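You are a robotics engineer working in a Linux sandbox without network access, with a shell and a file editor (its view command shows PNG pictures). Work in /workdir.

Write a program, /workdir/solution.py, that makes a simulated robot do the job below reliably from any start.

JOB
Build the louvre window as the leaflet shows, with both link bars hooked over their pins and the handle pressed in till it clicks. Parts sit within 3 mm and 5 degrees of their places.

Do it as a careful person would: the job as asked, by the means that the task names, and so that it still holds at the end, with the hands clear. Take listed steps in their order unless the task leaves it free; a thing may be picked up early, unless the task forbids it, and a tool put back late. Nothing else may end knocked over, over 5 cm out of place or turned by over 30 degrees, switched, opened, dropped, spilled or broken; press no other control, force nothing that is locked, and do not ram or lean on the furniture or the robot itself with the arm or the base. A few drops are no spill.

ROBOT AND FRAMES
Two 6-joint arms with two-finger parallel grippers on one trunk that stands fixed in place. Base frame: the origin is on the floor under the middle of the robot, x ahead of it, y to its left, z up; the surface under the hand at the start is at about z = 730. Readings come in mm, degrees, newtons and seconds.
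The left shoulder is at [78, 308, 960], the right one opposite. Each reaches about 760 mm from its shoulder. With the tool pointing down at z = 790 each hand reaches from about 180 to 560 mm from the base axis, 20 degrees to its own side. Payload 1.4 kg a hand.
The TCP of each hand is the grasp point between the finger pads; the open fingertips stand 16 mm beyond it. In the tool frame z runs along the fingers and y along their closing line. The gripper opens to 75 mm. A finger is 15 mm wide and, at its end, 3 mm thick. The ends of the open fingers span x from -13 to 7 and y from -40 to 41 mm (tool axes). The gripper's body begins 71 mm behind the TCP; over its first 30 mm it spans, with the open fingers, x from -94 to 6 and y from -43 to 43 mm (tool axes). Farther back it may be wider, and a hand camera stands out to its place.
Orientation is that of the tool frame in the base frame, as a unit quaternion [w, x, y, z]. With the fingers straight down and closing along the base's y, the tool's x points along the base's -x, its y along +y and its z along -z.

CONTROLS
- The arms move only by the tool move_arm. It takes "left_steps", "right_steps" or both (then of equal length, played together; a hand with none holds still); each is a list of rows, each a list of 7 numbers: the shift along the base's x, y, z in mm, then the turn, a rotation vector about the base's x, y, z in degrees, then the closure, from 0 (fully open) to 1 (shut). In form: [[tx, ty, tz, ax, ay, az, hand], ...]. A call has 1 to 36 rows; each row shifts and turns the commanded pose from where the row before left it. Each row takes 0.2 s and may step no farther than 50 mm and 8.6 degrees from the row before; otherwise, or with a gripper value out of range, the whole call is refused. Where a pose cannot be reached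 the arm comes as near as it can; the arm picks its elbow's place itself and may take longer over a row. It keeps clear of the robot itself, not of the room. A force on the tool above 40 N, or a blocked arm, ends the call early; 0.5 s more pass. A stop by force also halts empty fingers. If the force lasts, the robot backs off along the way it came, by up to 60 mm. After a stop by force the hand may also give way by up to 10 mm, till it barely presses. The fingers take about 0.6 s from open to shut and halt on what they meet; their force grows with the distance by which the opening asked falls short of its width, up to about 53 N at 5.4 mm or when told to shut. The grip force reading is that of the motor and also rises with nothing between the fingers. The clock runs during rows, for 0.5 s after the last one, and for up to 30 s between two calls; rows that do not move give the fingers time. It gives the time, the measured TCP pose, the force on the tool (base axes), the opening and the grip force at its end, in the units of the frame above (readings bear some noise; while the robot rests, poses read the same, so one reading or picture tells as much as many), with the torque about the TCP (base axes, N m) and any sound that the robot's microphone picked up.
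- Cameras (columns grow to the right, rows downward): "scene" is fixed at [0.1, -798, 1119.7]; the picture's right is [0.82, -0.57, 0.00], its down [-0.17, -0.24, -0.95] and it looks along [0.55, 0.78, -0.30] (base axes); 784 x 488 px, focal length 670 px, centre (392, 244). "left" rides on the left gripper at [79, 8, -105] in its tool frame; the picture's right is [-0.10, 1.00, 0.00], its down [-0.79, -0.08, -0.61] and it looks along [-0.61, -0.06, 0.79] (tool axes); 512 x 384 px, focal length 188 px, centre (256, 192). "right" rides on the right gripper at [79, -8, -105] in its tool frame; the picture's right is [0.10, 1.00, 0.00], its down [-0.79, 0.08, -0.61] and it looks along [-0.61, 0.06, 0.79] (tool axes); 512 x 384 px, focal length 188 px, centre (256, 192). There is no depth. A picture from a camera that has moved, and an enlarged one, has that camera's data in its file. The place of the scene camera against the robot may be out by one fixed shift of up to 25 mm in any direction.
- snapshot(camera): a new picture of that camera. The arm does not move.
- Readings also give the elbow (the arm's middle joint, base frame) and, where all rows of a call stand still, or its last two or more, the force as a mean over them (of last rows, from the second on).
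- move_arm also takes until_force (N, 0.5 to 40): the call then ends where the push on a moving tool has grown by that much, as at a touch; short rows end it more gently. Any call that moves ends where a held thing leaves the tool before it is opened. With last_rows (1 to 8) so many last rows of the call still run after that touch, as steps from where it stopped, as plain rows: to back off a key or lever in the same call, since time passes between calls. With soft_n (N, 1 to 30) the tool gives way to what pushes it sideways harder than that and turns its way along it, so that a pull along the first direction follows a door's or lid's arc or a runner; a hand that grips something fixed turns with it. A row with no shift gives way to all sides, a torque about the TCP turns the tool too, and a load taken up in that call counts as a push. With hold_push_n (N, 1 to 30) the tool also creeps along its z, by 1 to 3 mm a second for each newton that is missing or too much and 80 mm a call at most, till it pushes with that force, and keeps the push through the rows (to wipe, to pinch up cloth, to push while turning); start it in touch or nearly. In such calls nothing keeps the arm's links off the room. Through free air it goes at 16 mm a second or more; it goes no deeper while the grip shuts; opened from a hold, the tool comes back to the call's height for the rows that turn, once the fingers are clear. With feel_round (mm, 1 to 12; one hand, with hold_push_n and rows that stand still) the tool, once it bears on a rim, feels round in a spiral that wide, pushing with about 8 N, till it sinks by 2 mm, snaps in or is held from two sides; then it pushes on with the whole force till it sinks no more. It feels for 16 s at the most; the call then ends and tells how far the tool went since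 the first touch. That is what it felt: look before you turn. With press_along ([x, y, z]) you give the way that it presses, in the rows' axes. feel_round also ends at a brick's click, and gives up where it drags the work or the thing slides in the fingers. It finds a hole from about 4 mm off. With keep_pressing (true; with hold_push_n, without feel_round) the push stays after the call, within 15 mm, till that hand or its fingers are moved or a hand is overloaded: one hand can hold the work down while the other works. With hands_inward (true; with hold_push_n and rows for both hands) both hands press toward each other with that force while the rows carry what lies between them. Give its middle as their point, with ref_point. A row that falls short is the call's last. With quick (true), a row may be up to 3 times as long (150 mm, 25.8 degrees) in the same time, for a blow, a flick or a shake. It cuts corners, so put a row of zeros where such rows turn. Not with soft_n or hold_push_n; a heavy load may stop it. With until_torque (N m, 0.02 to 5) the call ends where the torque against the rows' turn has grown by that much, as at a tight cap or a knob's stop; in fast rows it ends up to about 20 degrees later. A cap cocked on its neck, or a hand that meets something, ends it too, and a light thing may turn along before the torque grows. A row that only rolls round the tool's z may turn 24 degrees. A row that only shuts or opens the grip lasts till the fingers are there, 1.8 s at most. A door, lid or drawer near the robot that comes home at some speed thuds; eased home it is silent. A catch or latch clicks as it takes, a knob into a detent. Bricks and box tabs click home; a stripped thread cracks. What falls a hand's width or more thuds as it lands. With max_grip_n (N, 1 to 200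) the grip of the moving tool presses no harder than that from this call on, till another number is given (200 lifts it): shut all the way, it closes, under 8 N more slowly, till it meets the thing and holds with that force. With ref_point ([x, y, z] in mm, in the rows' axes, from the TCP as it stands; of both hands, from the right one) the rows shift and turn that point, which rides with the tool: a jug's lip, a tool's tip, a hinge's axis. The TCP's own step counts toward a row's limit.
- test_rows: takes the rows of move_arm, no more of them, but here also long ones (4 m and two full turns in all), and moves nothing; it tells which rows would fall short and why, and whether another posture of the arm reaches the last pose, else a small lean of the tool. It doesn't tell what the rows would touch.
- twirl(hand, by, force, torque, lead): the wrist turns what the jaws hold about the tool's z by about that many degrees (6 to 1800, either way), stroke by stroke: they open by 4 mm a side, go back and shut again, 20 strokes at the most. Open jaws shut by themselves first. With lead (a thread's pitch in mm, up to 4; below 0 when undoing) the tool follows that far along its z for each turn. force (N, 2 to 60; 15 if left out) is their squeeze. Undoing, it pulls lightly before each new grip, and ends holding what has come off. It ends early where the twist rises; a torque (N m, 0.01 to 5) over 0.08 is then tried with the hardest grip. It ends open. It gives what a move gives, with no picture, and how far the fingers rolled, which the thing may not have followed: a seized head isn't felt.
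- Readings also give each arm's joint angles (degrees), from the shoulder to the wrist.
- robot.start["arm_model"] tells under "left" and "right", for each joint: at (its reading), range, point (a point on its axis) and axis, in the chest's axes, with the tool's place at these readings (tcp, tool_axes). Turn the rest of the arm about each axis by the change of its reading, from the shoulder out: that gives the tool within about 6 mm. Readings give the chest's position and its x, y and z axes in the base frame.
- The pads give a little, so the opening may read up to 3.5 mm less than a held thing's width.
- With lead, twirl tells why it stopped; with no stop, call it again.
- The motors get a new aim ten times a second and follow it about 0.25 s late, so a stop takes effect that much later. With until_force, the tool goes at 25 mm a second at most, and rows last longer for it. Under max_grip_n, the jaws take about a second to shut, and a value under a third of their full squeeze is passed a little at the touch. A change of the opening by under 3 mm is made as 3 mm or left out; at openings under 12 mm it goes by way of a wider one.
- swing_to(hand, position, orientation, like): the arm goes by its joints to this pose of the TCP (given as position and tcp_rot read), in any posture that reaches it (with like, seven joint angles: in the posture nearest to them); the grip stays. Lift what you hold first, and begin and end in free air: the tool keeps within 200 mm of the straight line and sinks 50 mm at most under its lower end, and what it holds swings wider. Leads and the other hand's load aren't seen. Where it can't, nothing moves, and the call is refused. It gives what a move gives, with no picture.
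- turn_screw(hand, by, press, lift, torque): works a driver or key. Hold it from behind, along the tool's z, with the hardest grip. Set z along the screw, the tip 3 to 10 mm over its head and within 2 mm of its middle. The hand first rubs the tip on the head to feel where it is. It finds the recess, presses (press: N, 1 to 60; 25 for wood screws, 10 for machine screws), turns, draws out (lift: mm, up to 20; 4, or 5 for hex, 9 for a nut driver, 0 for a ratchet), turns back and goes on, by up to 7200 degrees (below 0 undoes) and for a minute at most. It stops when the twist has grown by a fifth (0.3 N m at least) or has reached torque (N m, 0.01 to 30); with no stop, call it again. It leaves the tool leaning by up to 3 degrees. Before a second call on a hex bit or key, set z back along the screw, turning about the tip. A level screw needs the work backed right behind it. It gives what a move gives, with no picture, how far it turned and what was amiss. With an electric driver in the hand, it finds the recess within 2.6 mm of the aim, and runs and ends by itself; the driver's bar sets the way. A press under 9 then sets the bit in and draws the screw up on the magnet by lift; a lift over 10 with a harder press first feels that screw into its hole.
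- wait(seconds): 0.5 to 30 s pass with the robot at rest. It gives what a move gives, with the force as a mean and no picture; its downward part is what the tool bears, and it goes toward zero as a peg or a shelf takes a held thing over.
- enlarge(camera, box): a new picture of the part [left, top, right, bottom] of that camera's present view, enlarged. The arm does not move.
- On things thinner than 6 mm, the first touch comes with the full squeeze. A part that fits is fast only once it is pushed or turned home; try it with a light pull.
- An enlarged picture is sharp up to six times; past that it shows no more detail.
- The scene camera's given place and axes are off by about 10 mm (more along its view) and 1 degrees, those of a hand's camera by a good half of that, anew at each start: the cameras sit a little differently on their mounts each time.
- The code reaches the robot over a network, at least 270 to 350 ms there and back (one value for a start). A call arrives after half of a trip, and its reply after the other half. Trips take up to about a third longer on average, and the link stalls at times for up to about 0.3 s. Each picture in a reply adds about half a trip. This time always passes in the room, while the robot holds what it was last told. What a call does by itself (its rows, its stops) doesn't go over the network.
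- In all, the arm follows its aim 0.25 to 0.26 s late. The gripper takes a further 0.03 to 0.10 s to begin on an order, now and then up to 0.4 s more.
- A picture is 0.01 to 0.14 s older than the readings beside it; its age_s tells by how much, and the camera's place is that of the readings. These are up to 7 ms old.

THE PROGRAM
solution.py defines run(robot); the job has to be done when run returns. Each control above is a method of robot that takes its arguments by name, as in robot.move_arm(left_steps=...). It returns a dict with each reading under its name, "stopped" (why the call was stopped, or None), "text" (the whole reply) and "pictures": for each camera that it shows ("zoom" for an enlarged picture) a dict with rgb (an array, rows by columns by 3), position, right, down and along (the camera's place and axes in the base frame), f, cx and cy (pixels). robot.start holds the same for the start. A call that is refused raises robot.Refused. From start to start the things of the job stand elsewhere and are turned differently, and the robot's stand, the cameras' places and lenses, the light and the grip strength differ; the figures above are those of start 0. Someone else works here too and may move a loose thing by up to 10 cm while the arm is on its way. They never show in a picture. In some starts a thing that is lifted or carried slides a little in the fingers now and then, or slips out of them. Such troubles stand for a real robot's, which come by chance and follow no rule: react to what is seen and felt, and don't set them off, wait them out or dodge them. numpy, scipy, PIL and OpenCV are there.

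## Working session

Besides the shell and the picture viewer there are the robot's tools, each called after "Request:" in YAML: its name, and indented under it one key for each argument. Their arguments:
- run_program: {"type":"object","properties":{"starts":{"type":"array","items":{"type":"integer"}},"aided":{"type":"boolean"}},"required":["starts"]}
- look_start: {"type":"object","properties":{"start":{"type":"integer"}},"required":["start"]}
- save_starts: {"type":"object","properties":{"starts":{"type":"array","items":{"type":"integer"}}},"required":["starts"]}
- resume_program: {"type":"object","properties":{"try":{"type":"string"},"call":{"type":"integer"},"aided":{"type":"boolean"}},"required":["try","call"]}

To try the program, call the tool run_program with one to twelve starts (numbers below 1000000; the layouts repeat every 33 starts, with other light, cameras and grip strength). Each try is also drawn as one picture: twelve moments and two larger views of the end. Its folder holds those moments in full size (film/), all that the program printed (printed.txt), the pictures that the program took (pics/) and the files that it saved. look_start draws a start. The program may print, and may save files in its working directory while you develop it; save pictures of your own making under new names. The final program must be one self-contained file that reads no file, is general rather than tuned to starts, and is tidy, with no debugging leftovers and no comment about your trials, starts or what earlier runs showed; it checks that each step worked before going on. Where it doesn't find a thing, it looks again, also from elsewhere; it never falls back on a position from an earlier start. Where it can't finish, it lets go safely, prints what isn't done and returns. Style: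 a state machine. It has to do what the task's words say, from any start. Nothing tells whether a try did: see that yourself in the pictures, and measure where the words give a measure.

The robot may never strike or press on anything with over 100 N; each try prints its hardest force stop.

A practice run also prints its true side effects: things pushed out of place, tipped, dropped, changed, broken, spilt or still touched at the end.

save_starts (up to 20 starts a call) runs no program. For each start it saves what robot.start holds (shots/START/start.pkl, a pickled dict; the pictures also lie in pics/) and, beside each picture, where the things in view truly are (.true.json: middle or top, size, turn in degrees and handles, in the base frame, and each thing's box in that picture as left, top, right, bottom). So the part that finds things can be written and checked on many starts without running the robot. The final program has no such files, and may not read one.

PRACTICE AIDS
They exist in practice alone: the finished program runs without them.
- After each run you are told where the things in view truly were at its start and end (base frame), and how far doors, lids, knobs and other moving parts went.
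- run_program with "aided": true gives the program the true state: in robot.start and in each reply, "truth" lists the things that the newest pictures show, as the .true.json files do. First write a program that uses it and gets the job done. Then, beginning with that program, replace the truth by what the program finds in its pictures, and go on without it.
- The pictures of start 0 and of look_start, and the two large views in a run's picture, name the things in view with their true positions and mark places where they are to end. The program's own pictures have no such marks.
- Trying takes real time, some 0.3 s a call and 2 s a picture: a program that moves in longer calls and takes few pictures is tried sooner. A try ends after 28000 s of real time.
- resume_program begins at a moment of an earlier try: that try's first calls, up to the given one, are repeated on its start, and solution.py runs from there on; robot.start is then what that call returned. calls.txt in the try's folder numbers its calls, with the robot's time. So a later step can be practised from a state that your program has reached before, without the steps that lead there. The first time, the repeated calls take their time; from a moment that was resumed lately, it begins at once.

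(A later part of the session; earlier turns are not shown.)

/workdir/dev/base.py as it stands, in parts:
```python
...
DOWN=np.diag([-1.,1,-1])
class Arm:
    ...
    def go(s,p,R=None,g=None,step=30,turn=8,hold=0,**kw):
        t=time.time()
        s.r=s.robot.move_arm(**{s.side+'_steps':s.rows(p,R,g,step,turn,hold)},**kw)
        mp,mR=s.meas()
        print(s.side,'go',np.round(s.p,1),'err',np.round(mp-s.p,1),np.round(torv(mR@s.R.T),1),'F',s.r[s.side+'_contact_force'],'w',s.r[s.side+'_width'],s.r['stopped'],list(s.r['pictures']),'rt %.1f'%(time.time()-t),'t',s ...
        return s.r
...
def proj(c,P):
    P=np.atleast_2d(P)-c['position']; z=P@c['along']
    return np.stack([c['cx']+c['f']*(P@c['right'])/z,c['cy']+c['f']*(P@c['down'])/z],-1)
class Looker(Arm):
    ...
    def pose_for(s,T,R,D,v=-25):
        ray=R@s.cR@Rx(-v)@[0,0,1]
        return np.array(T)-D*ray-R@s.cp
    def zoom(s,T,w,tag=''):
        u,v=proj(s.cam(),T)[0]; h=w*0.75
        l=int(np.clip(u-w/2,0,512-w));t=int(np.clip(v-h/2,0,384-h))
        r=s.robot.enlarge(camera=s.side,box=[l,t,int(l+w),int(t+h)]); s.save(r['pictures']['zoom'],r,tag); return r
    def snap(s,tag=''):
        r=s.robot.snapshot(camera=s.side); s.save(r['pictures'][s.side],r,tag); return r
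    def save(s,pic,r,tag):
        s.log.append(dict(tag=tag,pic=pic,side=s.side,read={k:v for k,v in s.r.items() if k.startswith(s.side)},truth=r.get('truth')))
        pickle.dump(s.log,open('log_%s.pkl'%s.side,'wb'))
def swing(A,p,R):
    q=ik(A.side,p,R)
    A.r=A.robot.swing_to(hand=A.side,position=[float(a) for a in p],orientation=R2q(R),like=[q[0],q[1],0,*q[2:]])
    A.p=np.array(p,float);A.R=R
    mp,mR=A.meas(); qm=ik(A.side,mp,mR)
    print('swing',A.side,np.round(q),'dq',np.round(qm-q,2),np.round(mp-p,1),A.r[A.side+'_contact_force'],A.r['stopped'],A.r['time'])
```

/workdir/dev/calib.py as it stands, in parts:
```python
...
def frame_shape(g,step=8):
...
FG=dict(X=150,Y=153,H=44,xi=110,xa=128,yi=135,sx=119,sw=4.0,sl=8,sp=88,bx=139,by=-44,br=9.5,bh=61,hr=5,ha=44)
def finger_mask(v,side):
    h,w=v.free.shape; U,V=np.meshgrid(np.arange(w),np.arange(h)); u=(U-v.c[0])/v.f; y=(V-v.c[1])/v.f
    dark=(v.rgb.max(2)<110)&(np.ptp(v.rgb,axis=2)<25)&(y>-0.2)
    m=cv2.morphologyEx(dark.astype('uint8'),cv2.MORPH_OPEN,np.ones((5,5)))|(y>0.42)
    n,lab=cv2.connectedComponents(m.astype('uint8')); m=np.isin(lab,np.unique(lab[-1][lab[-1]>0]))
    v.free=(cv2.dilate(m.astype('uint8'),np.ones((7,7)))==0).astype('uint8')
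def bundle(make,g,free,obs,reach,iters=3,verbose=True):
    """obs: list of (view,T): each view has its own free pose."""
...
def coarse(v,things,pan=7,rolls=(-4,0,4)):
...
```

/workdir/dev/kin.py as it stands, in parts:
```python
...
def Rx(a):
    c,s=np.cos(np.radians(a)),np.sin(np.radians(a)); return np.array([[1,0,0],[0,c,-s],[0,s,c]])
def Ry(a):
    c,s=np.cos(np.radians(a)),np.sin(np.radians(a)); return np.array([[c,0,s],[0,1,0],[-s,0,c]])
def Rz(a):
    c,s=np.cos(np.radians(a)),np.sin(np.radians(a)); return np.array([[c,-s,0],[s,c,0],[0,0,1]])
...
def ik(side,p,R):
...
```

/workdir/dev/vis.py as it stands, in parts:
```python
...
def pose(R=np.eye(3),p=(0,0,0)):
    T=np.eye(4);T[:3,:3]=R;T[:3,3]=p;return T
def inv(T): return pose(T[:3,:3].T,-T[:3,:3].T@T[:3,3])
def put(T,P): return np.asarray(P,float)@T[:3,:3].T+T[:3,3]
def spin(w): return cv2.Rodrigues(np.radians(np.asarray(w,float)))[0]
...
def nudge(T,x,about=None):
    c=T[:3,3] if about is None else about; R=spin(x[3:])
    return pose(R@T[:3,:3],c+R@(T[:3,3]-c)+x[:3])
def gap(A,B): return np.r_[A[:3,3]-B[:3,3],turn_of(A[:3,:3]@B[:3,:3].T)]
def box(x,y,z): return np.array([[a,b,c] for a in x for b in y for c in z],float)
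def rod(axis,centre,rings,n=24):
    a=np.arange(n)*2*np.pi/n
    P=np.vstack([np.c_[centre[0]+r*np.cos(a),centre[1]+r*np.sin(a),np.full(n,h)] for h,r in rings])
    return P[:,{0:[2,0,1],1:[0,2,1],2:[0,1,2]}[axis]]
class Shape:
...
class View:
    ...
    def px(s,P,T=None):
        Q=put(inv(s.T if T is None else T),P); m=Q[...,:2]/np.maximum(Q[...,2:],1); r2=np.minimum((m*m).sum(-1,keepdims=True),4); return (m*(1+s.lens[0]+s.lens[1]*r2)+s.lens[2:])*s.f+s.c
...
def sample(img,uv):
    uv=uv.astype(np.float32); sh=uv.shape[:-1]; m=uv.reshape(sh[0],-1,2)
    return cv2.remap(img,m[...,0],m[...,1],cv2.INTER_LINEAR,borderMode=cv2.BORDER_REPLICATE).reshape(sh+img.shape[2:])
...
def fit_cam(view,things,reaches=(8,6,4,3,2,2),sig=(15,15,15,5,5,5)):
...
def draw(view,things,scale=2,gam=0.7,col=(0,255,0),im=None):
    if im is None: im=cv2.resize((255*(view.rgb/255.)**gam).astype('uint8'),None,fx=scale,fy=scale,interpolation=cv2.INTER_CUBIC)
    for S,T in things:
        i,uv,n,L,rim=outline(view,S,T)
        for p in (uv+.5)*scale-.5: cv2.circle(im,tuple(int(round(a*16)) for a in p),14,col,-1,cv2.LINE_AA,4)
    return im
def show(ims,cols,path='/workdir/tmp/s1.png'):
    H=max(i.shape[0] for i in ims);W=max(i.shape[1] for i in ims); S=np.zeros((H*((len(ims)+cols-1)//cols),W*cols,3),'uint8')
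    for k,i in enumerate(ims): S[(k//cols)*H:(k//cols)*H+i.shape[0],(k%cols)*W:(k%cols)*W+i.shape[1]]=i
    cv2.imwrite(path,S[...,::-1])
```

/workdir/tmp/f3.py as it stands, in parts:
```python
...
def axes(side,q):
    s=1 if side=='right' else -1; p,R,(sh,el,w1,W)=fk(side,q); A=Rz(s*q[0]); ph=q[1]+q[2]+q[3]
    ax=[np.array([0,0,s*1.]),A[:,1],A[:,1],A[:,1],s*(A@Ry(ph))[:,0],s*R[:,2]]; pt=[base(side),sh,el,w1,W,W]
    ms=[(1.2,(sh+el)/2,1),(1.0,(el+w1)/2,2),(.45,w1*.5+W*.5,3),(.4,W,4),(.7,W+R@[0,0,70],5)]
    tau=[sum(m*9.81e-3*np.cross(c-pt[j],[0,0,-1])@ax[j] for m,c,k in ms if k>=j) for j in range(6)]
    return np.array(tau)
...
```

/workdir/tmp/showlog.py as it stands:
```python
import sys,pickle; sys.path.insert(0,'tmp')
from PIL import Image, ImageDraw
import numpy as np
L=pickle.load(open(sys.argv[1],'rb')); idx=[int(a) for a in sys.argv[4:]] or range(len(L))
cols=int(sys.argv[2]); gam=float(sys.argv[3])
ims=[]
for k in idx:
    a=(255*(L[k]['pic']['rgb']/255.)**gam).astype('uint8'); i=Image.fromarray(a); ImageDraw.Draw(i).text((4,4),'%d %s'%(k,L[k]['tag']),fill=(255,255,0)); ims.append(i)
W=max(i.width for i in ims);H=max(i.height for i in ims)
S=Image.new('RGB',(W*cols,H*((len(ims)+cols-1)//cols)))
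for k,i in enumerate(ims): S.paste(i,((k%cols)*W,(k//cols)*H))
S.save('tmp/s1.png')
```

```bash
cd /workdir; cat > tmp/f5.py <<'E'
import sys,pickle; sys.path.insert(0,'dev')
from calib import *; from kin import *; from base import q2R
from scipy.optimize import least_squares
np.set_printoptions(suppress=True,linewidth=200,precision=2)
exec(open('tmp/f3.py').read().split("O=[o")[1].split('\n',1)[1].split('for s in (9')[0])
S=frame_shape(FG); O=pickle.load(open('tmp/camfits.pkl','rb')); ims=[]
for s in (9,17,19,22):
  for side in ('right','left'):
    E=[e for e in pickle.load(open(f'runs/007_start{s}/log_{side}.pkl','rb')) if e['tag'].startswith('frame') and any(t['name']=='louvre frame' for t in e['truth'])]
    D=[o for o in O if o['start']==s and o['side']==side]; V=[]
    for e,o in zip(E,D):
        v=View(e['pic']); finger_mask(v,side); v.T=o['T']; V.append(v)
        r=o['read']; o['tool']=pose(q2R(r[side+'_tcp_rot']),r[side+'_position']); o['qq']=ik(side,o['tool'][:3,3],o['tool'][:3,:3]); o['tau']=axes(side,o['qq']); o['mount']=inv(o['tool'])@o['T0']
    def model(x,o):
        dq=x[:6].copy(); dq[1:5]+=x[15:19]*o['tau'][1:5]
        p,R,_=fk(side,o['qq']+dq); T=pose(R,p)@o['mount']@nudge(np.eye(4),x[6:12])
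        return nudge(T,np.r_[x[12:14],0,0,0,x[14]],o['F'][:3,3])
    def res(x,D): return np.r_[np.ravel([gap(o['T'],model(x,o))*[1,1,1,4,4,4] for o in D]),x[:6]*.05,x[6:9]*.1,x[9:12]*.5,x[12:14]*2,x[14]*2,x[15:]*.5]
    for it in range(3):
        f=least_squares(res,np.zeros(19),args=([o for o in D if o['q'][0]>.7],),loss='soft_l1')
        for v,o in zip(V,D):
            v.T=model(f.x,o); o['q']=fit_cam(v,[(S,o['F'])],(3,3,2,2,1.5,1.5),sig=(9,9,9,3,3,3)); o['T']=v.T
    R=np.array([gap(o['T'],model(f.x,o)) for o in D])
    print(s,side,'rms',np.sqrt((R**2).mean(0)),'dq',f.x[:6],'mount',f.x[6:12],'fr',f.x[12:15],'k',f.x[15:]); print('      q',np.sort([o['q'][0] for o in D])[::3])
    k=np.argmin([o['q'][0] for o in D]); ims.append(draw(V[k],[(S,D[k]['F'])],1))
pickle.dump(O,open('tmp/camfits2.pkl','wb')); show(ims[:6],3)
E
python3 tmp/f5.py
```

```text
9 right rms [1.37 3.17 1.62 0.54 0.26 0.17] dq [-0.17 -1.7   1.34 -0.43  0.43  3.24] mount [ 0.79  0.44 -0.1   0.49  0.22  0.14] fr [-0.06 -0.1   0.16] k [ 0.09 -0.08  0.92  0.3 ]
      q [0.26 0.63 0.81 0.83 0.83 0.85 0.89]
9 left rms [1.01 0.61 0.66 0.13 0.25 0.11] dq [-0.55 -0.37 -1.03 -0.72 -0.82 -0.46] mount [-1.09  4.99 -6.37 -0.03 -0.05 -0.03] fr [ 0.01  0.05 -0.41] k [ 0.01  0.4   0.35 -0.51]
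      q [0.52 0.83 0.83 0.84 0.87 0.89 0.9 ]
17 right rms [0.88 0.79 0.51 0.15 0.2  0.15] dq [ 0.18 -1.75 -0.14 -1.27  0.28  0.93] mount [-1.13  4.06 -3.8   0.16 -0.04 -0.07] fr [-0.29 -0.13 -0.53] k [ 0.11  0.23  0.68 -0.56]
      q [0.68 0.79 0.8  0.85 0.86 0.87 0.9 ]
17 left rms [1.12 0.85 0.66 0.13 0.14 0.16] dq [ 0.99 -0.93  2.27 -1.8   2.14  1.14] mount [-5.77 -2.34 -6.17  0.3   0.03  0.27] fr [-0.6   0.81  0.51] k [ 0.04 -0.24  0.36  0.35]
      q [0.65 0.84 0.85 0.86 0.89 0.9  0.93]
19 right rms [0.57 0.51 0.66 0.08 0.1  0.13] dq [-0.8  -0.5   0.16  0.25 -1.2   0.96] mount [ 3.44 -0.66  6.28  0.3   0.37  0.08] fr [-0.01 -0.06  0.23] k [0.04 0.02 0.51 0.44]
      q [0.68 0.77 0.8  0.83 0.86 0.88 0.88]
19 left rms [1.51 1.62 1.59 0.29 0.23 0.24] dq [ 1.55 -1.42 17.07 -6.82  0.49  2.16] mount [-4.66  9.6   1.23 -0.12 -0.62  0.  ] fr [-0.17  0.04  2.17] k [-0.08 -2.46  1.83  0.43]
      q [0.29 0.38 0.5  0.55 0.8  0.87 0.92]
22 right rms [1.46 1.86 1.16 0.26 0.26 0.28] dq [ 0.05 -3.5   0.25 -1.82 -0.46  1.86] mount [-0.85  0.39 -6.72 -0.22  0.04  0.17] fr [-0.77 -0.54 -0.94] k [0.21 0.23 1.26 1.02]
      q [0.55 0.63 0.79 0.84 0.85 0.85 0.87]
22 left rms [1.97 3.23 3.13 0.67 0.41 0.21] dq [ 2.13 -3.89  2.6  -4.93  2.09  0.03] mount [-3.14  5.1   4.4  -0.03 -0.25  0.17] fr [-0.07  0.02  0.25] k [ 0.37  0.05  0.78 -0.23]
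      q [0.32 0.38 0.42 0.47 0.6  0.77 0.89]
```

```bash
cd /workdir
cat >> dev/calib.py <<'E'
def clip_shape(g,step=3):
    G=type('G',(),g)
    S=[box((G.x0,G.x1),(-G.w,G.w),(0,90)),box((G.x1,G.bx),(-G.bw,G.bw),(G.b0,G.b1)),
       np.vstack([box((G.t0,G.t1),(-G.tw,G.tw),(G.tz,G.b0)),box((G.t0+G.cx,G.t1-G.cx),(G.cy-G.tw,G.tw-G.cy),(G.tip,))]),
       rod(0,(0,G.pz),[(G.x1,G.r0),(G.p1,G.r0)]),rod(0,(0,G.pz),[(G.p1,G.r1),(G.p2,G.r1)]),rod(0,(0,G.pz),[(G.p2,G.r2),(G.p3,G.r2)])]
    n=np.array([-1.,0,0]); W=[([(G.x0,-G.sw,82),(G.x0,-G.sw,G.fl),(G.x0,G.sw,G.fl),(G.x0,G.sw,82)],n)]
    return Shape(S,step,W)
CG=dict(x0=-16.5,x1=1.5,w=6,bx=15.5,bw=8,b0=44,b1=54,t0=7,t1=15,tw=7.5,tz=21,tip=16,cx=2,cy=2.5,pz=78,r0=5,p1=4,r1=3,p2=10,r2=5,p3=12.5,sw=3,fl=4)
E
cat > tmp/c1.py <<'E'
import sys,pickle; sys.path.insert(0,'dev')
from calib import *
L=pickle.load(open('runs/006_start9/log_right.pkl','rb'))
g=dict(CG); S=clip_shape(g)
def lying(c,yaw,s):
    x=Rz(yaw)[:,0]; y=np.array([0,0,s*1.]); R=np.c_[x,y,np.cross(x,y)]; R=spin(np.cross(x,[0,0,1])*5)@R
    return pose(R,np.array(c)-R@[0,0,45])
def stand(c,yaw): return pose(Rz(yaw),np.array(c)-[0,0,45])
a=[lying([527,-437,738],166,s) for s in(1,-1)]; b=[lying([277,-182,738],15,s) for s in(1,-1)]; c=[stand([511,-244,781],-9)]; d=[lying([473,-182,744],170,s) for s in(1,-1)]
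obs=[]
for k,Ts in ((0,a),(1,a),(2,a),(3,b),(4,b),(5,b),(6,c),(7,c),(9,c),(7,d)):
    best=[]
    for T in Ts:
        v=View(L[k]['pic']); T0=v.T.copy()
        for dz in (-10,0,10):
            v.T=T0@pose(p=[0,0,dz]); q=coarse(v,[(S,T)],pan=6,rolls=(-5,-2.5,0,2.5,5)); best.append((q[0],v.T,T))
    q,v.T,T=max(best,key=lambda b:b[0]); obs.append((v,T)); print(k,round(q,2))
free=[k for k in g if k!='x0']
for reach in (8,6,4,3,2): g=bundle(clip_shape,g,free,obs,reach,verbose=reach<4)
S=clip_shape(g); show([draw(v,[(S,T)],1) for v,T in obs[:9]],3); pickle.dump([(v.T,T) for v,T in obs],open('tmp/c1.pkl','wb'))
E
python3 tmp/c1.py
```

```text
0 0.33
1 0.41
2 0.5
3 0.36
4 0.56
5 0.41
6 0.83
7 0.7
9 0.83
7 0.5
res 0.246 {'x1': 1.9, 'w': 5.9, 'bx': 14.73, 'bw': 7.38, 'b0': 42.59, 'b1': 51.93, 't0': 6.8, 't1': 15.08, 'tw': 7.78, 'tz': 20.47, 'tip': 16.09, 'cx': 2.66, 'cy': 3.25, 'pz': 76.83, 'r0': 4.83, 'p1': 4.28, 'r1': 3.0, 'p2': 11.19, 'r2': 4.77, 'p3': 12.92, 'sw': 2.91, 'fl': 4.07} [0.03 0.02 0.05 0.03 0.06 0.06 0.04 0.04 0.03 0.13 0.07 0.06 0.11 0.04
 0.02 0.04 4.   0.05 0.03 0.05 0.01 0.1 ]
res 0.171 {'x1': 1.85, 'w': 5.87, 'bx': 14.65, 'bw': 7.38, 'b0': 42.53, 'b1': 51.8, 't0': 6.78, 't1': 15.03, 'tw': 7.86, 'tz': 20.48, 'tip': 16.15, 'cx': 2.62, 'cy': 3.26, 'pz': 76.71, 'r0': 4.83, 'p1': 4.24, 'r1': 3.0, 'p2': 11.24, 'r2': 4.82, 'p3': 12.91, 'sw': 2.89, 'fl': 4.07} [0.03 0.02 0.05 0.04 0.07 0.06 0.04 0.05 0.03 0.16 0.08 0.07 0.18 0.04
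 0.03 0.04 4.   0.06 0.03 0.05 0.01 0.11]
```

View /workdir/tmp/s1.png

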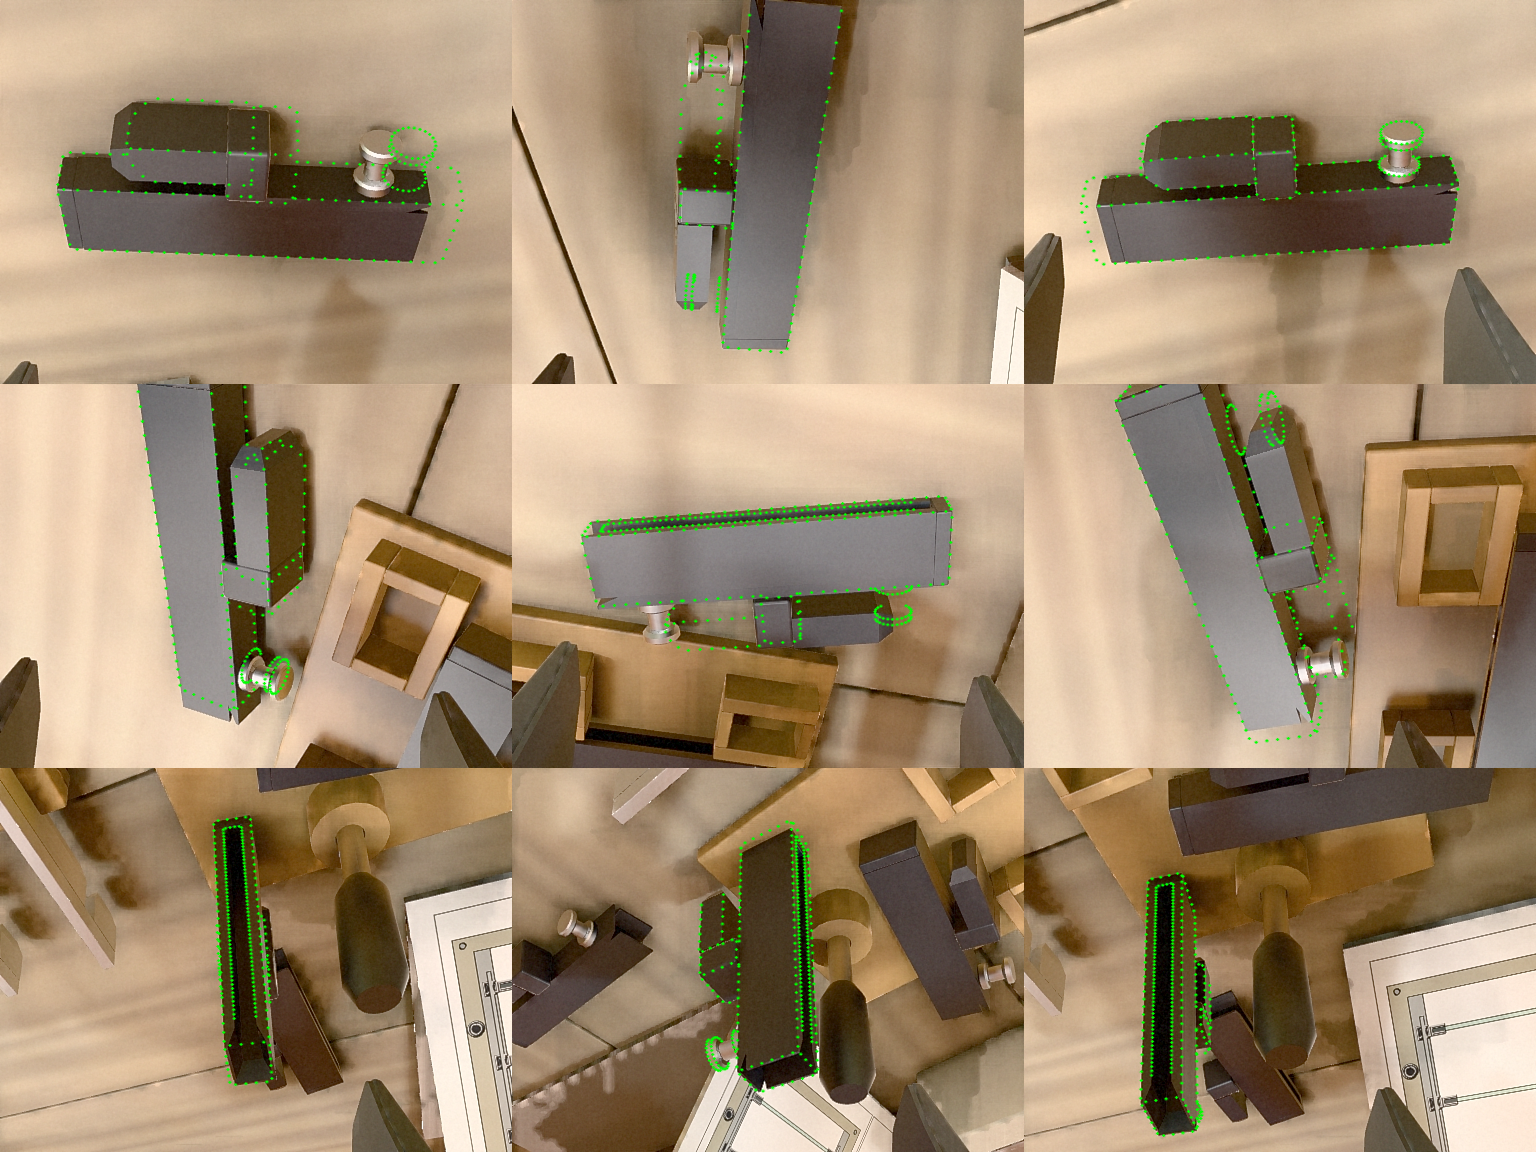

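```bash
cd /workdir; cat > tmp/c2.py <<'E'
import sys,pickle; sys.path.insert(0,'dev')
from calib import *
L=pickle.load(open('runs/006_start9/log_right.pkl','rb')); old=pickle.load(open('tmp/c1.pkl','rb'))
g=dict(CG); g.update(b0=43,b1=53,bx=15.5,p3=13.5); globals().update(g)
C={0:[((x0,w,0),(68,246)),((x1,w,0),(59,188)),((x0,w,90),(413,261)),((x1,-w,0),(62,157)),((x1,-w,90),(428,173)),((bx,bw,b1),(270,151)),((bx,-bw,b0),(227,108))],
1:[((x0,w,0),(787,348)),((x1,w,0),(722,348)),((x0,w,90),(840,3)),((bx,bw,b0),(680,222)),((bx,bw,b1),(680,187)),((p3,0,pz),(688,57))],
2:[((x0,w,0),(1112,263)),((x1,w,0),(1097,206)),((x0,w,90),(1450,242)),((x1,-w,90),(1452,157)),((x1,-w,0),(1100,180)),((p3,0,pz),(1401,133))],
3:[((x0,w,90),(183,706)),((x1,w,90),(233,722)),((x0,w,0),(138,386)),((x1,bw,b1),(224,595)),((bx,bw,b1),(270,607)),((bx,bw,b0),(267,571)),((p3,0,pz),(282,681))],
4:[((x0,w,0),(951,512)),((x1,w,0),(947,584)),((x0,w,90),(582,536)),((x0,-w,90),(591,522)),((x0,-w,0),(944,498)),((bx,bw,b1),(757,647)),((bx,bw,b0),(793,645))],
5:[((x0,w,0),(1115,404)),((x0,w,90),(1247,730)),((x1,w,90),(1311,721)),((bx,bw,b1),(1321,581)),((bx,bw,b0),(1310,546)),((p3,0,pz),(1346,659))]}
obs=[]
for k,c in C.items():
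    v=View(L[k]['pic']); K=np.array([[v.f,0,v.c[0]],[0,v.f,v.c[1]],[0,0,1]])
    ok,r,t=cv2.solvePnP(np.array([a for a,b in c],float),np.array([b for a,b in c],float)%[512,384],K,None,flags=cv2.SOLVEPNP_SQPNP)
    obs.append((v,v.T@pose(cv2.Rodrigues(r)[0],t[:,0])))
for j,k in ((6,6),(7,7)):
    v=View(L[k]['pic']); v.T=old[j][0]; obs.append((v,old[j][1]))
free=[k for k in g if k not in('x0','p2')]
for reach in (6,4,3,2): g=bundle(clip_shape,g,free,obs,reach,verbose=reach<3)
S=clip_shape(g); show([draw(v,[(S,T)],1) for v,T in obs[:6]],3)
E
python3 tmp/c2.py
```

```text
res 0.109 {'x1': 2.58, 'w': 6.04, 'bx': 15.97, 'bw': 7.88, 'b0': 40.09, 'b1': 49.68, 't0': 7.69, 't1': 16.28, 'tw': 8.25, 'tz': 17.88, 'tip': 13.83, 'cx': 2.05, 'cy': 2.01, 'pz': 76.0, 'r0': 5.05, 'p1': 5.04, 'r1': 3.0, 'r2': 5.08, 'p3': 14.11, 'sw': 2.95, 'fl': 3.41} [0.02 0.02 0.03 0.03 0.04 0.04 0.02 0.03 0.03 0.08 0.03 0.03 0.07 0.03
 0.02 0.02 4.   0.02 0.03 0.01 0.07]
```

View /workdir/tmp/s1.png

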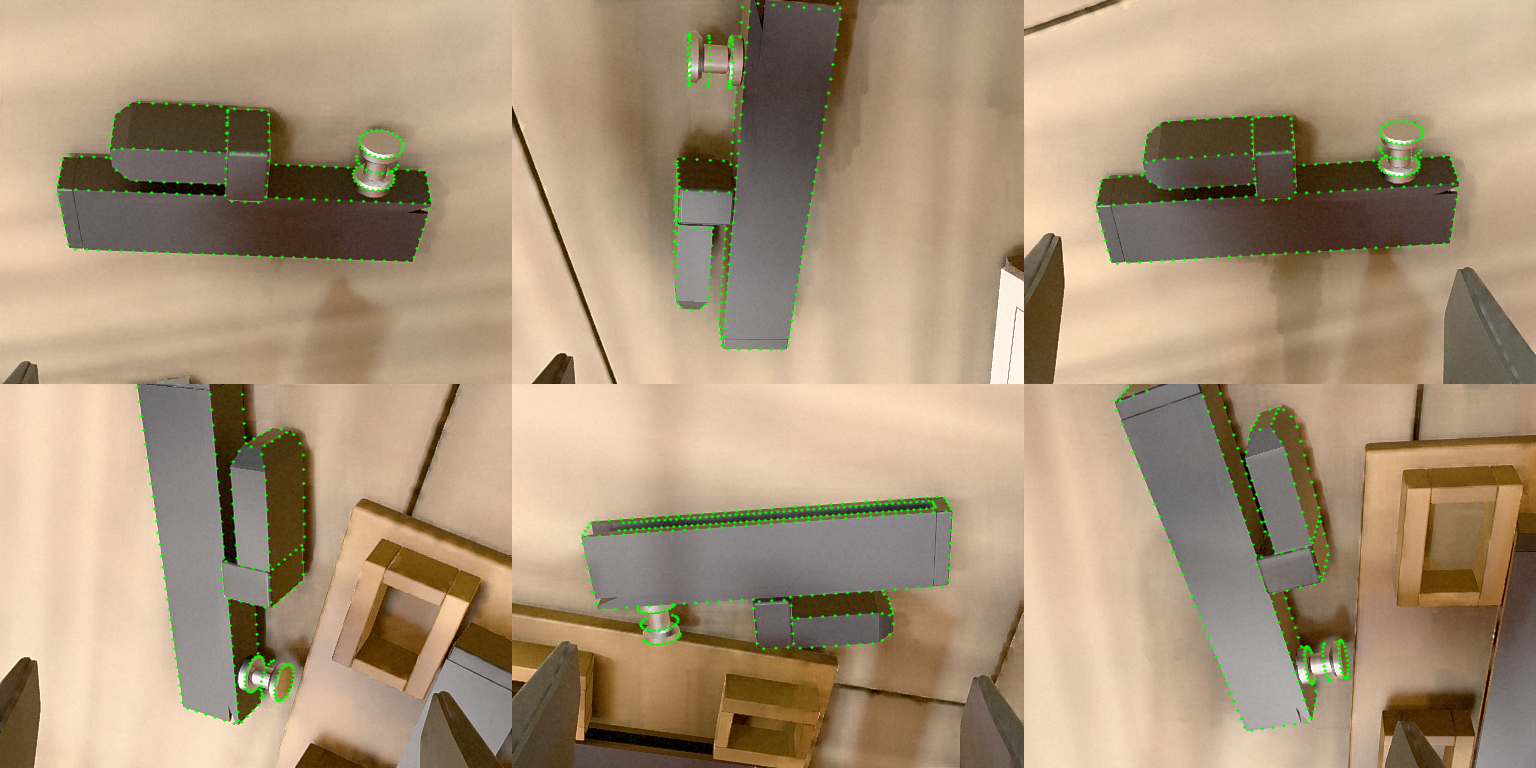

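```bash
cd /workdir
cat > solution.py <<'E'
import sys; sys.path.insert(0,'/workdir/dev')
from base import *
def run(robot):
    sys.stdout=open('out.txt','w')
    A=Looker(robot,'right'); B=Looker(robot,'left')
    def look(A,T,yaw,pitch,D,w,tag,roll=0,v=-18):
        R=Rz(yaw)@Ry(-pitch)@Rx(roll)@DOWN
        p=A.pose_for(T,R,D,v)
        if not ok(ik(A.side,p,R),3) or p[2]<800: print('no reach',tag,p,ik(A.side,p,R)); return
        try: swing(A,p,R)
        except robot.Refused as e: print(tag,e); return
        A.zoom(T,w,tag); A.snap(tag)
    S=robot.start['pictures']['scene']
    if S['position'][2]<1125:
        for yaw,g in ((-35,0),(55,0),(55,1),(-35,1),(10,0)):
            swing(A,[300,-420,900],Rz(yaw)@DOWN); A.go(A.p,A.R,g,hold=3)
            u,v=proj(S,A.p+[0,0,130])[0]
            r=robot.enlarge(camera='scene',box=[max(0,int(u-260)),max(0,int(v-240)),min(784,int(u+260)),min(488,int(v+240))]); A.save(r['pictures']['zoom'],r,'grip')
        return
    look(A,[462,-337,748],80,30,290,200,'bars')
    look(A,[462,-337,748],70,45,260,220,'bars')
    look(A,[462,-317,748],0,20,300,200,'bars')
    look(A,[462,-207,740],0,0,320,200,'tray')
    look(A,[462,-207,740],80,20,320,200,'tray')
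    look(A,[554,-207,776],50,30,240,110,'handle')
    look(A,[554,-207,776],0,45,240,110,'handle')
    look(B,[462,295,786],0,25,340,256,'slats')
    look(B,[462,295,786],-70,25,340,256,'slats')
    look(B,[462,295,786],60,25,340,256,'slats')
    look(B,[720,40,863],-20,50,400,256,'leaflet')
    look(A,[720,-60,800],35,45,330,150,'leaflet')
E
```

```text
(no output)
```

Request:
run_program:
  starts: [0,7]
  aided: true

```text
start 0: the program ran to its end; ended at 20 s after 15 calls; force stops 0; side effects: none; picture: runs/008_start0/film.png
truly, at the start (base frame, mm): louvre frame middle [416.0, 44.0, 761.0], turned -86.0 degrees; glass slat middle [462.0, 350.0, 786.0], turned 0.0 degrees; glass slat middle [462.0, 295.0, 786.0], turned 0.0 degrees; glass slat middle [462.0, 240.0, 786.0], turned 0.0 degrees; slat clip middle [600.0, -246.0, 740.0], turned -78.0 degrees; slat clip middle [252.0, -75.0, 746.0], turned -98.0 degrees; slat clip middle [300.0, -193.0, 751.0], turned -62.0 degrees; slat clip middle [350.0, -271.0, 740.0], turned -101.0 degrees; slat clip middle [275.0, -228.0, 738.0], turned -48.0 degrees; slat clip middle [483.0, -402.0, 738.0], turned 110.0 degrees; link bar middle [462.0, -297.0, 748.0], turned -90.0 degrees; link bar middle [462.0, -337.0, 748.0], turned -90.0 degrees; louvre handle middle [554.0, -207.0, 776.0], turned 90.0 degrees; green plug middle [280.0, 679.0, 738.0], turned 0.0 degrees; blue mailer left inner wall middle [357.0, -495.0, 731.0], turned to 0.0 degrees (shut 90.0, open 0.0); blue mailer left wall top middle [357.0, -526.0, 731.0], turned to 0.0 degrees (shut 90.0, open 0.0)
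truly, at the end (base frame, mm): louvre frame middle [416.0, 44.0, 761.0], turned -86.0 degrees; glass slat middle [462.0, 350.0, 786.0], turned 0.0 degrees; glass slat middle [462.0, 295.0, 786.0], turned 0.0 degrees; glass slat middle [462.0, 240.0, 786.0], turned 0.0 degrees; slat clip middle [600.0, -246.0, 740.0], turned -78.0 degrees; slat clip middle [252.0, -75.0, 746.0], turned -98.0 degrees; slat clip middle [300.0, -193.0, 751.0], turned -62.0 degrees; slat clip middle [350.0, -271.0, 740.0], turned -101.0 degrees; slat clip middle [275.0, -228.0, 738.0], turned -48.0 degrees; slat clip middle [483.0, -402.0, 738.0], turned 110.0 degrees; link bar middle [462.0, -297.0, 748.0], turned -90.0 degrees; link bar middle [462.0, -337.0, 748.0], turned -90.0 degrees; louvre handle middle [554.0, -207.0, 776.0], turned 90.0 degrees; blue mailer left inner wall middle [357.0, -495.0, 731.0], turned to 0.0 degrees (shut 90.0, open 0.0); blue mailer left wall top middle [357.0, -526.0, 731.0], turned to 0.0 degrees (shut 90.0, open 0.0); blue mailer left front ear middle [274.0, -563.0, 731.0], turned to -0.0 degrees (shut 90.0, open 0.0)
truly, parts that move: blue mailer left inner wall turns from 90 (shut) to 0 (open) degrees: 0 at the start, 0 to 0 on the way, 0 at the end; blue mailer left wall top turns from 90 (shut) to 0 (open) degrees: 0 at the start, 0 to 0 on the way, 0 at the end; blue mailer left front ear turns from 90 (shut) to 0 (open) degrees: -0 at the start, -0 to -0 on the way, -0 at the end

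start 7: the program ran to its end; ended at 28 s after 36 calls; force stops 0; side effects: none; picture: runs/008_start7/film.png
truly, at the start (base frame, mm): louvre frame middle [393.0, 46.0, 761.0], turned -98.0 degrees; glass slat middle [462.0, 350.0, 786.0], turned 0.0 degrees; glass slat middle [462.0, 295.0, 786.0], turned 0.0 degrees; glass slat middle [462.0, 240.0, 786.0], turned 0.0 degrees; slat clip middle [283.0, -157.0, 738.0], turned -109.0 degrees; slat clip middle [550.0, -467.0, 738.0], turned 154.0 degrees; slat clip middle [293.0, -329.0, 738.0], turned -8.0 degrees; slat clip middle [422.0, -378.0, 738.0], turned 134.0 degrees; slat clip middle [430.0, -418.0, 738.0], turned -46.0 degrees; slat clip middle [262.0, -274.0, 738.0], turned -23.0 degrees; link bar middle [462.0, -297.0, 748.0], turned -90.0 degrees; link bar middle [462.0, -337.0, 748.0], turned -90.0 degrees; louvre handle middle [554.0, -207.0, 776.0], turned 90.0 degrees; blue mailer left front ear middle [274.0, -563.0, 731.0], turned to -0.0 degrees (shut 90.0, open 0.0); blue mailer left inner wall middle [357.0, -495.0, 731.0], turned to 0.0 degrees (shut 90.0, open 0.0); blue mailer left wall top middle [357.0, -526.0, 731.0], turned to 0.0 degrees (shut 90.0, open 0.0)
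truly, at the end (base frame, mm): louvre frame middle [393.0, 46.0, 761.0], turned -98.0 degrees; glass slat middle [462.0, 350.0, 786.0], turned 0.0 degrees; glass slat middle [462.0, 295.0, 786.0], turned 0.0 degrees; glass slat middle [462.0, 240.0, 786.0], turned 0.0 degrees; slat clip middle [283.0, -157.0, 738.0], turned -109.0 degrees; slat clip middle [550.0, -467.0, 738.0], turned 154.0 degrees; slat clip middle [293.0, -329.0, 738.0], turned -8.0 degrees; slat clip middle [422.0, -378.0, 738.0], turned 134.0 degrees; slat clip middle [430.0, -418.0, 738.0], turned -46.0 degrees; slat clip middle [262.0, -274.0, 738.0], turned -23.0 degrees; link bar middle [462.0, -297.0, 748.0], turned -90.0 degrees; link bar middle [462.0, -337.0, 748.0], turned -90.0 degrees; louvre handle middle [554.0, -207.0, 776.0], turned 90.0 degrees; louvre leaflet middle [709.0, 72.0, 863.0], turned -96.0 degrees
truly, parts that move: blue mailer left front ear turns from 90 (shut) to 0 (open) degrees: -0 at the start, -0 to -0 on the way, -0 at the end; blue mailer left inner wall turns from 90 (shut) to 0 (open) degrees: 0 at the start, 0 to 0 on the way, 0 at the end; blue mailer left wall top turns from 90 (shut) to 0 (open) degrees: 0 at the start, 0 to 0 on the way, 0 at the end; blue mailer left back ear turns from 90 (shut) to 0 (open) degrees: 0 at the start, 0 to 0 on the way, 0 at the end; blue mailer left outer wall turns from 90 (shut) to 0 (open) degrees: -0 at the start, -0 to -0 on the way, -0 at the end
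```

```bash
cd /workdir; grep -v "^swing" runs/008_start7/out.txt | cut -c1-150; python3 - <<'E'
import pickle
for side in ('right','left'):
    L=pickle.load(open(f'runs/008_start7/log_{side}.pkl','rb')); print([(k,e['tag']) for k,e in enumerate(L)])
print([t for e in L for t in e['truth'] if 'leaflet' in t['name']][:1])
E
python3 tmp/showlog.py runs/008_start0/log_right.pkl 3 0.55
```

```text
[(0, 'bars'), (1, 'bars'), (2, 'bars'), (3, 'bars'), (4, 'bars'), (5, 'bars'), (6, 'tray'), (7, 'tray'), (8, 'tray'), (9, 'tray'), (10, 'handle'), (11, 'handle'), (12, 'handle'), (13, 'handle'), (14, 'leaflet'), (15, 'leaflet')]
[(0, 'slats'), (1, 'slats'), (2, 'slats'), (3, 'slats'), (4, 'slats'), (5, 'slats'), (6, 'leaflet'), (7, 'leaflet')]
[{'name': 'louvre leaflet', 'centre': [709.0, 72.0, 863.0], 'size': [420.0, 193.0, 265.0], 'yaw': -96.0, 'tilt': 0, 'foot_top_z': [730.0, 995.0]}]
```

View /workdir/tmp/s1.png

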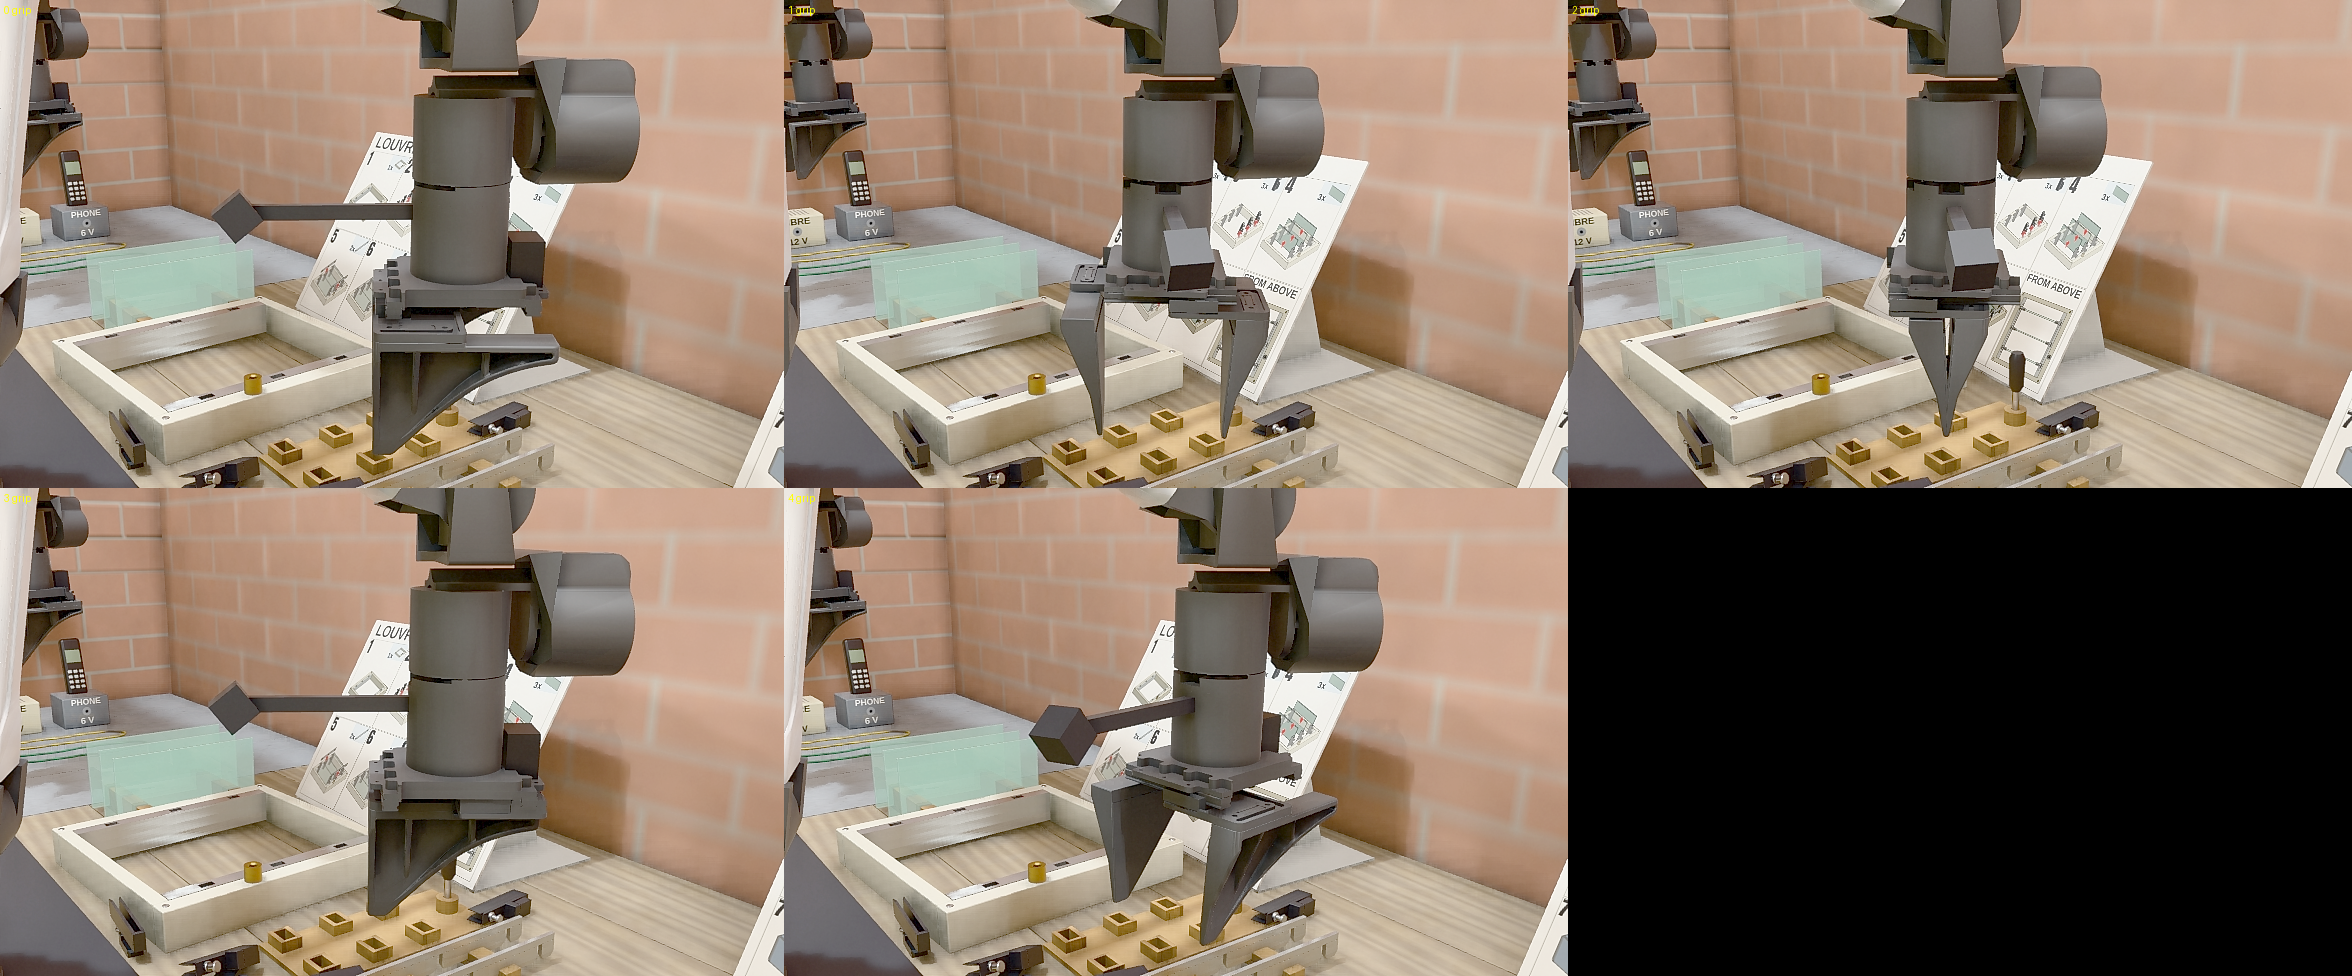

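```bash
cd /workdir; cat > tmp/g1.py <<'E'
import sys,pickle; sys.path.insert(0,'dev')
from calib import *; from base import q2R
L=pickle.load(open('runs/008_start0/log_right.pkl','rb')); out=[]
for k,ax in ((3,0),(2,1),(1,1)):
    e=L[k]; v=View(e['pic']); T=pose(q2R(e['read']['right_tcp_rot']),e['read']['right_position'])
    a=np.arange(120,-150,-.4) if ax==0 else np.arange(-90,90,.4); z=np.arange(-220,40,.4); A,Z=np.meshgrid(a,z)
    P=np.stack([A,0*A,Z] if ax==0 else [0*A+6,A,Z],-1); im=(255*(sample(v.rgb,v.px(put(T,P)))/255.)**.55).astype('uint8')
    for t in range(-220,130,20):
        j=np.argmin(abs(a-t)); i=np.argmin(abs(z-t))
        if abs(a[j]-t)<1: im[::4,j]=(0,255,255); cv2.putText(im,str(t),(j-12,12),0,.35,(0,0,255))
        if abs(z[i]-t)<1: im[i,::4]=(0,255,255); cv2.putText(im,str(t),(2,i),0,.35,(0,0,255))
    out.append(im)
cv2.imwrite('tmp/s2.png',np.hstack(out)[...,::-1])
E
python3 tmp/g1.py; python3 - <<'E'
import pickle
L=pickle.load(open('/workdir/runs/008_start7/log_right.pkl','rb')); M=pickle.load(open('/workdir/runs/008_start7/log_left.pkl','rb'))
pickle.dump([L[k] for k in (0,2,6,8,10,14)]+[M[k] for k in (0,2,6)],open('/workdir/tmp/sel.pkl','wb'))
E
python3 tmp/showlog.py tmp/sel.pkl 3 0.9
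```

```text
(no output)
```

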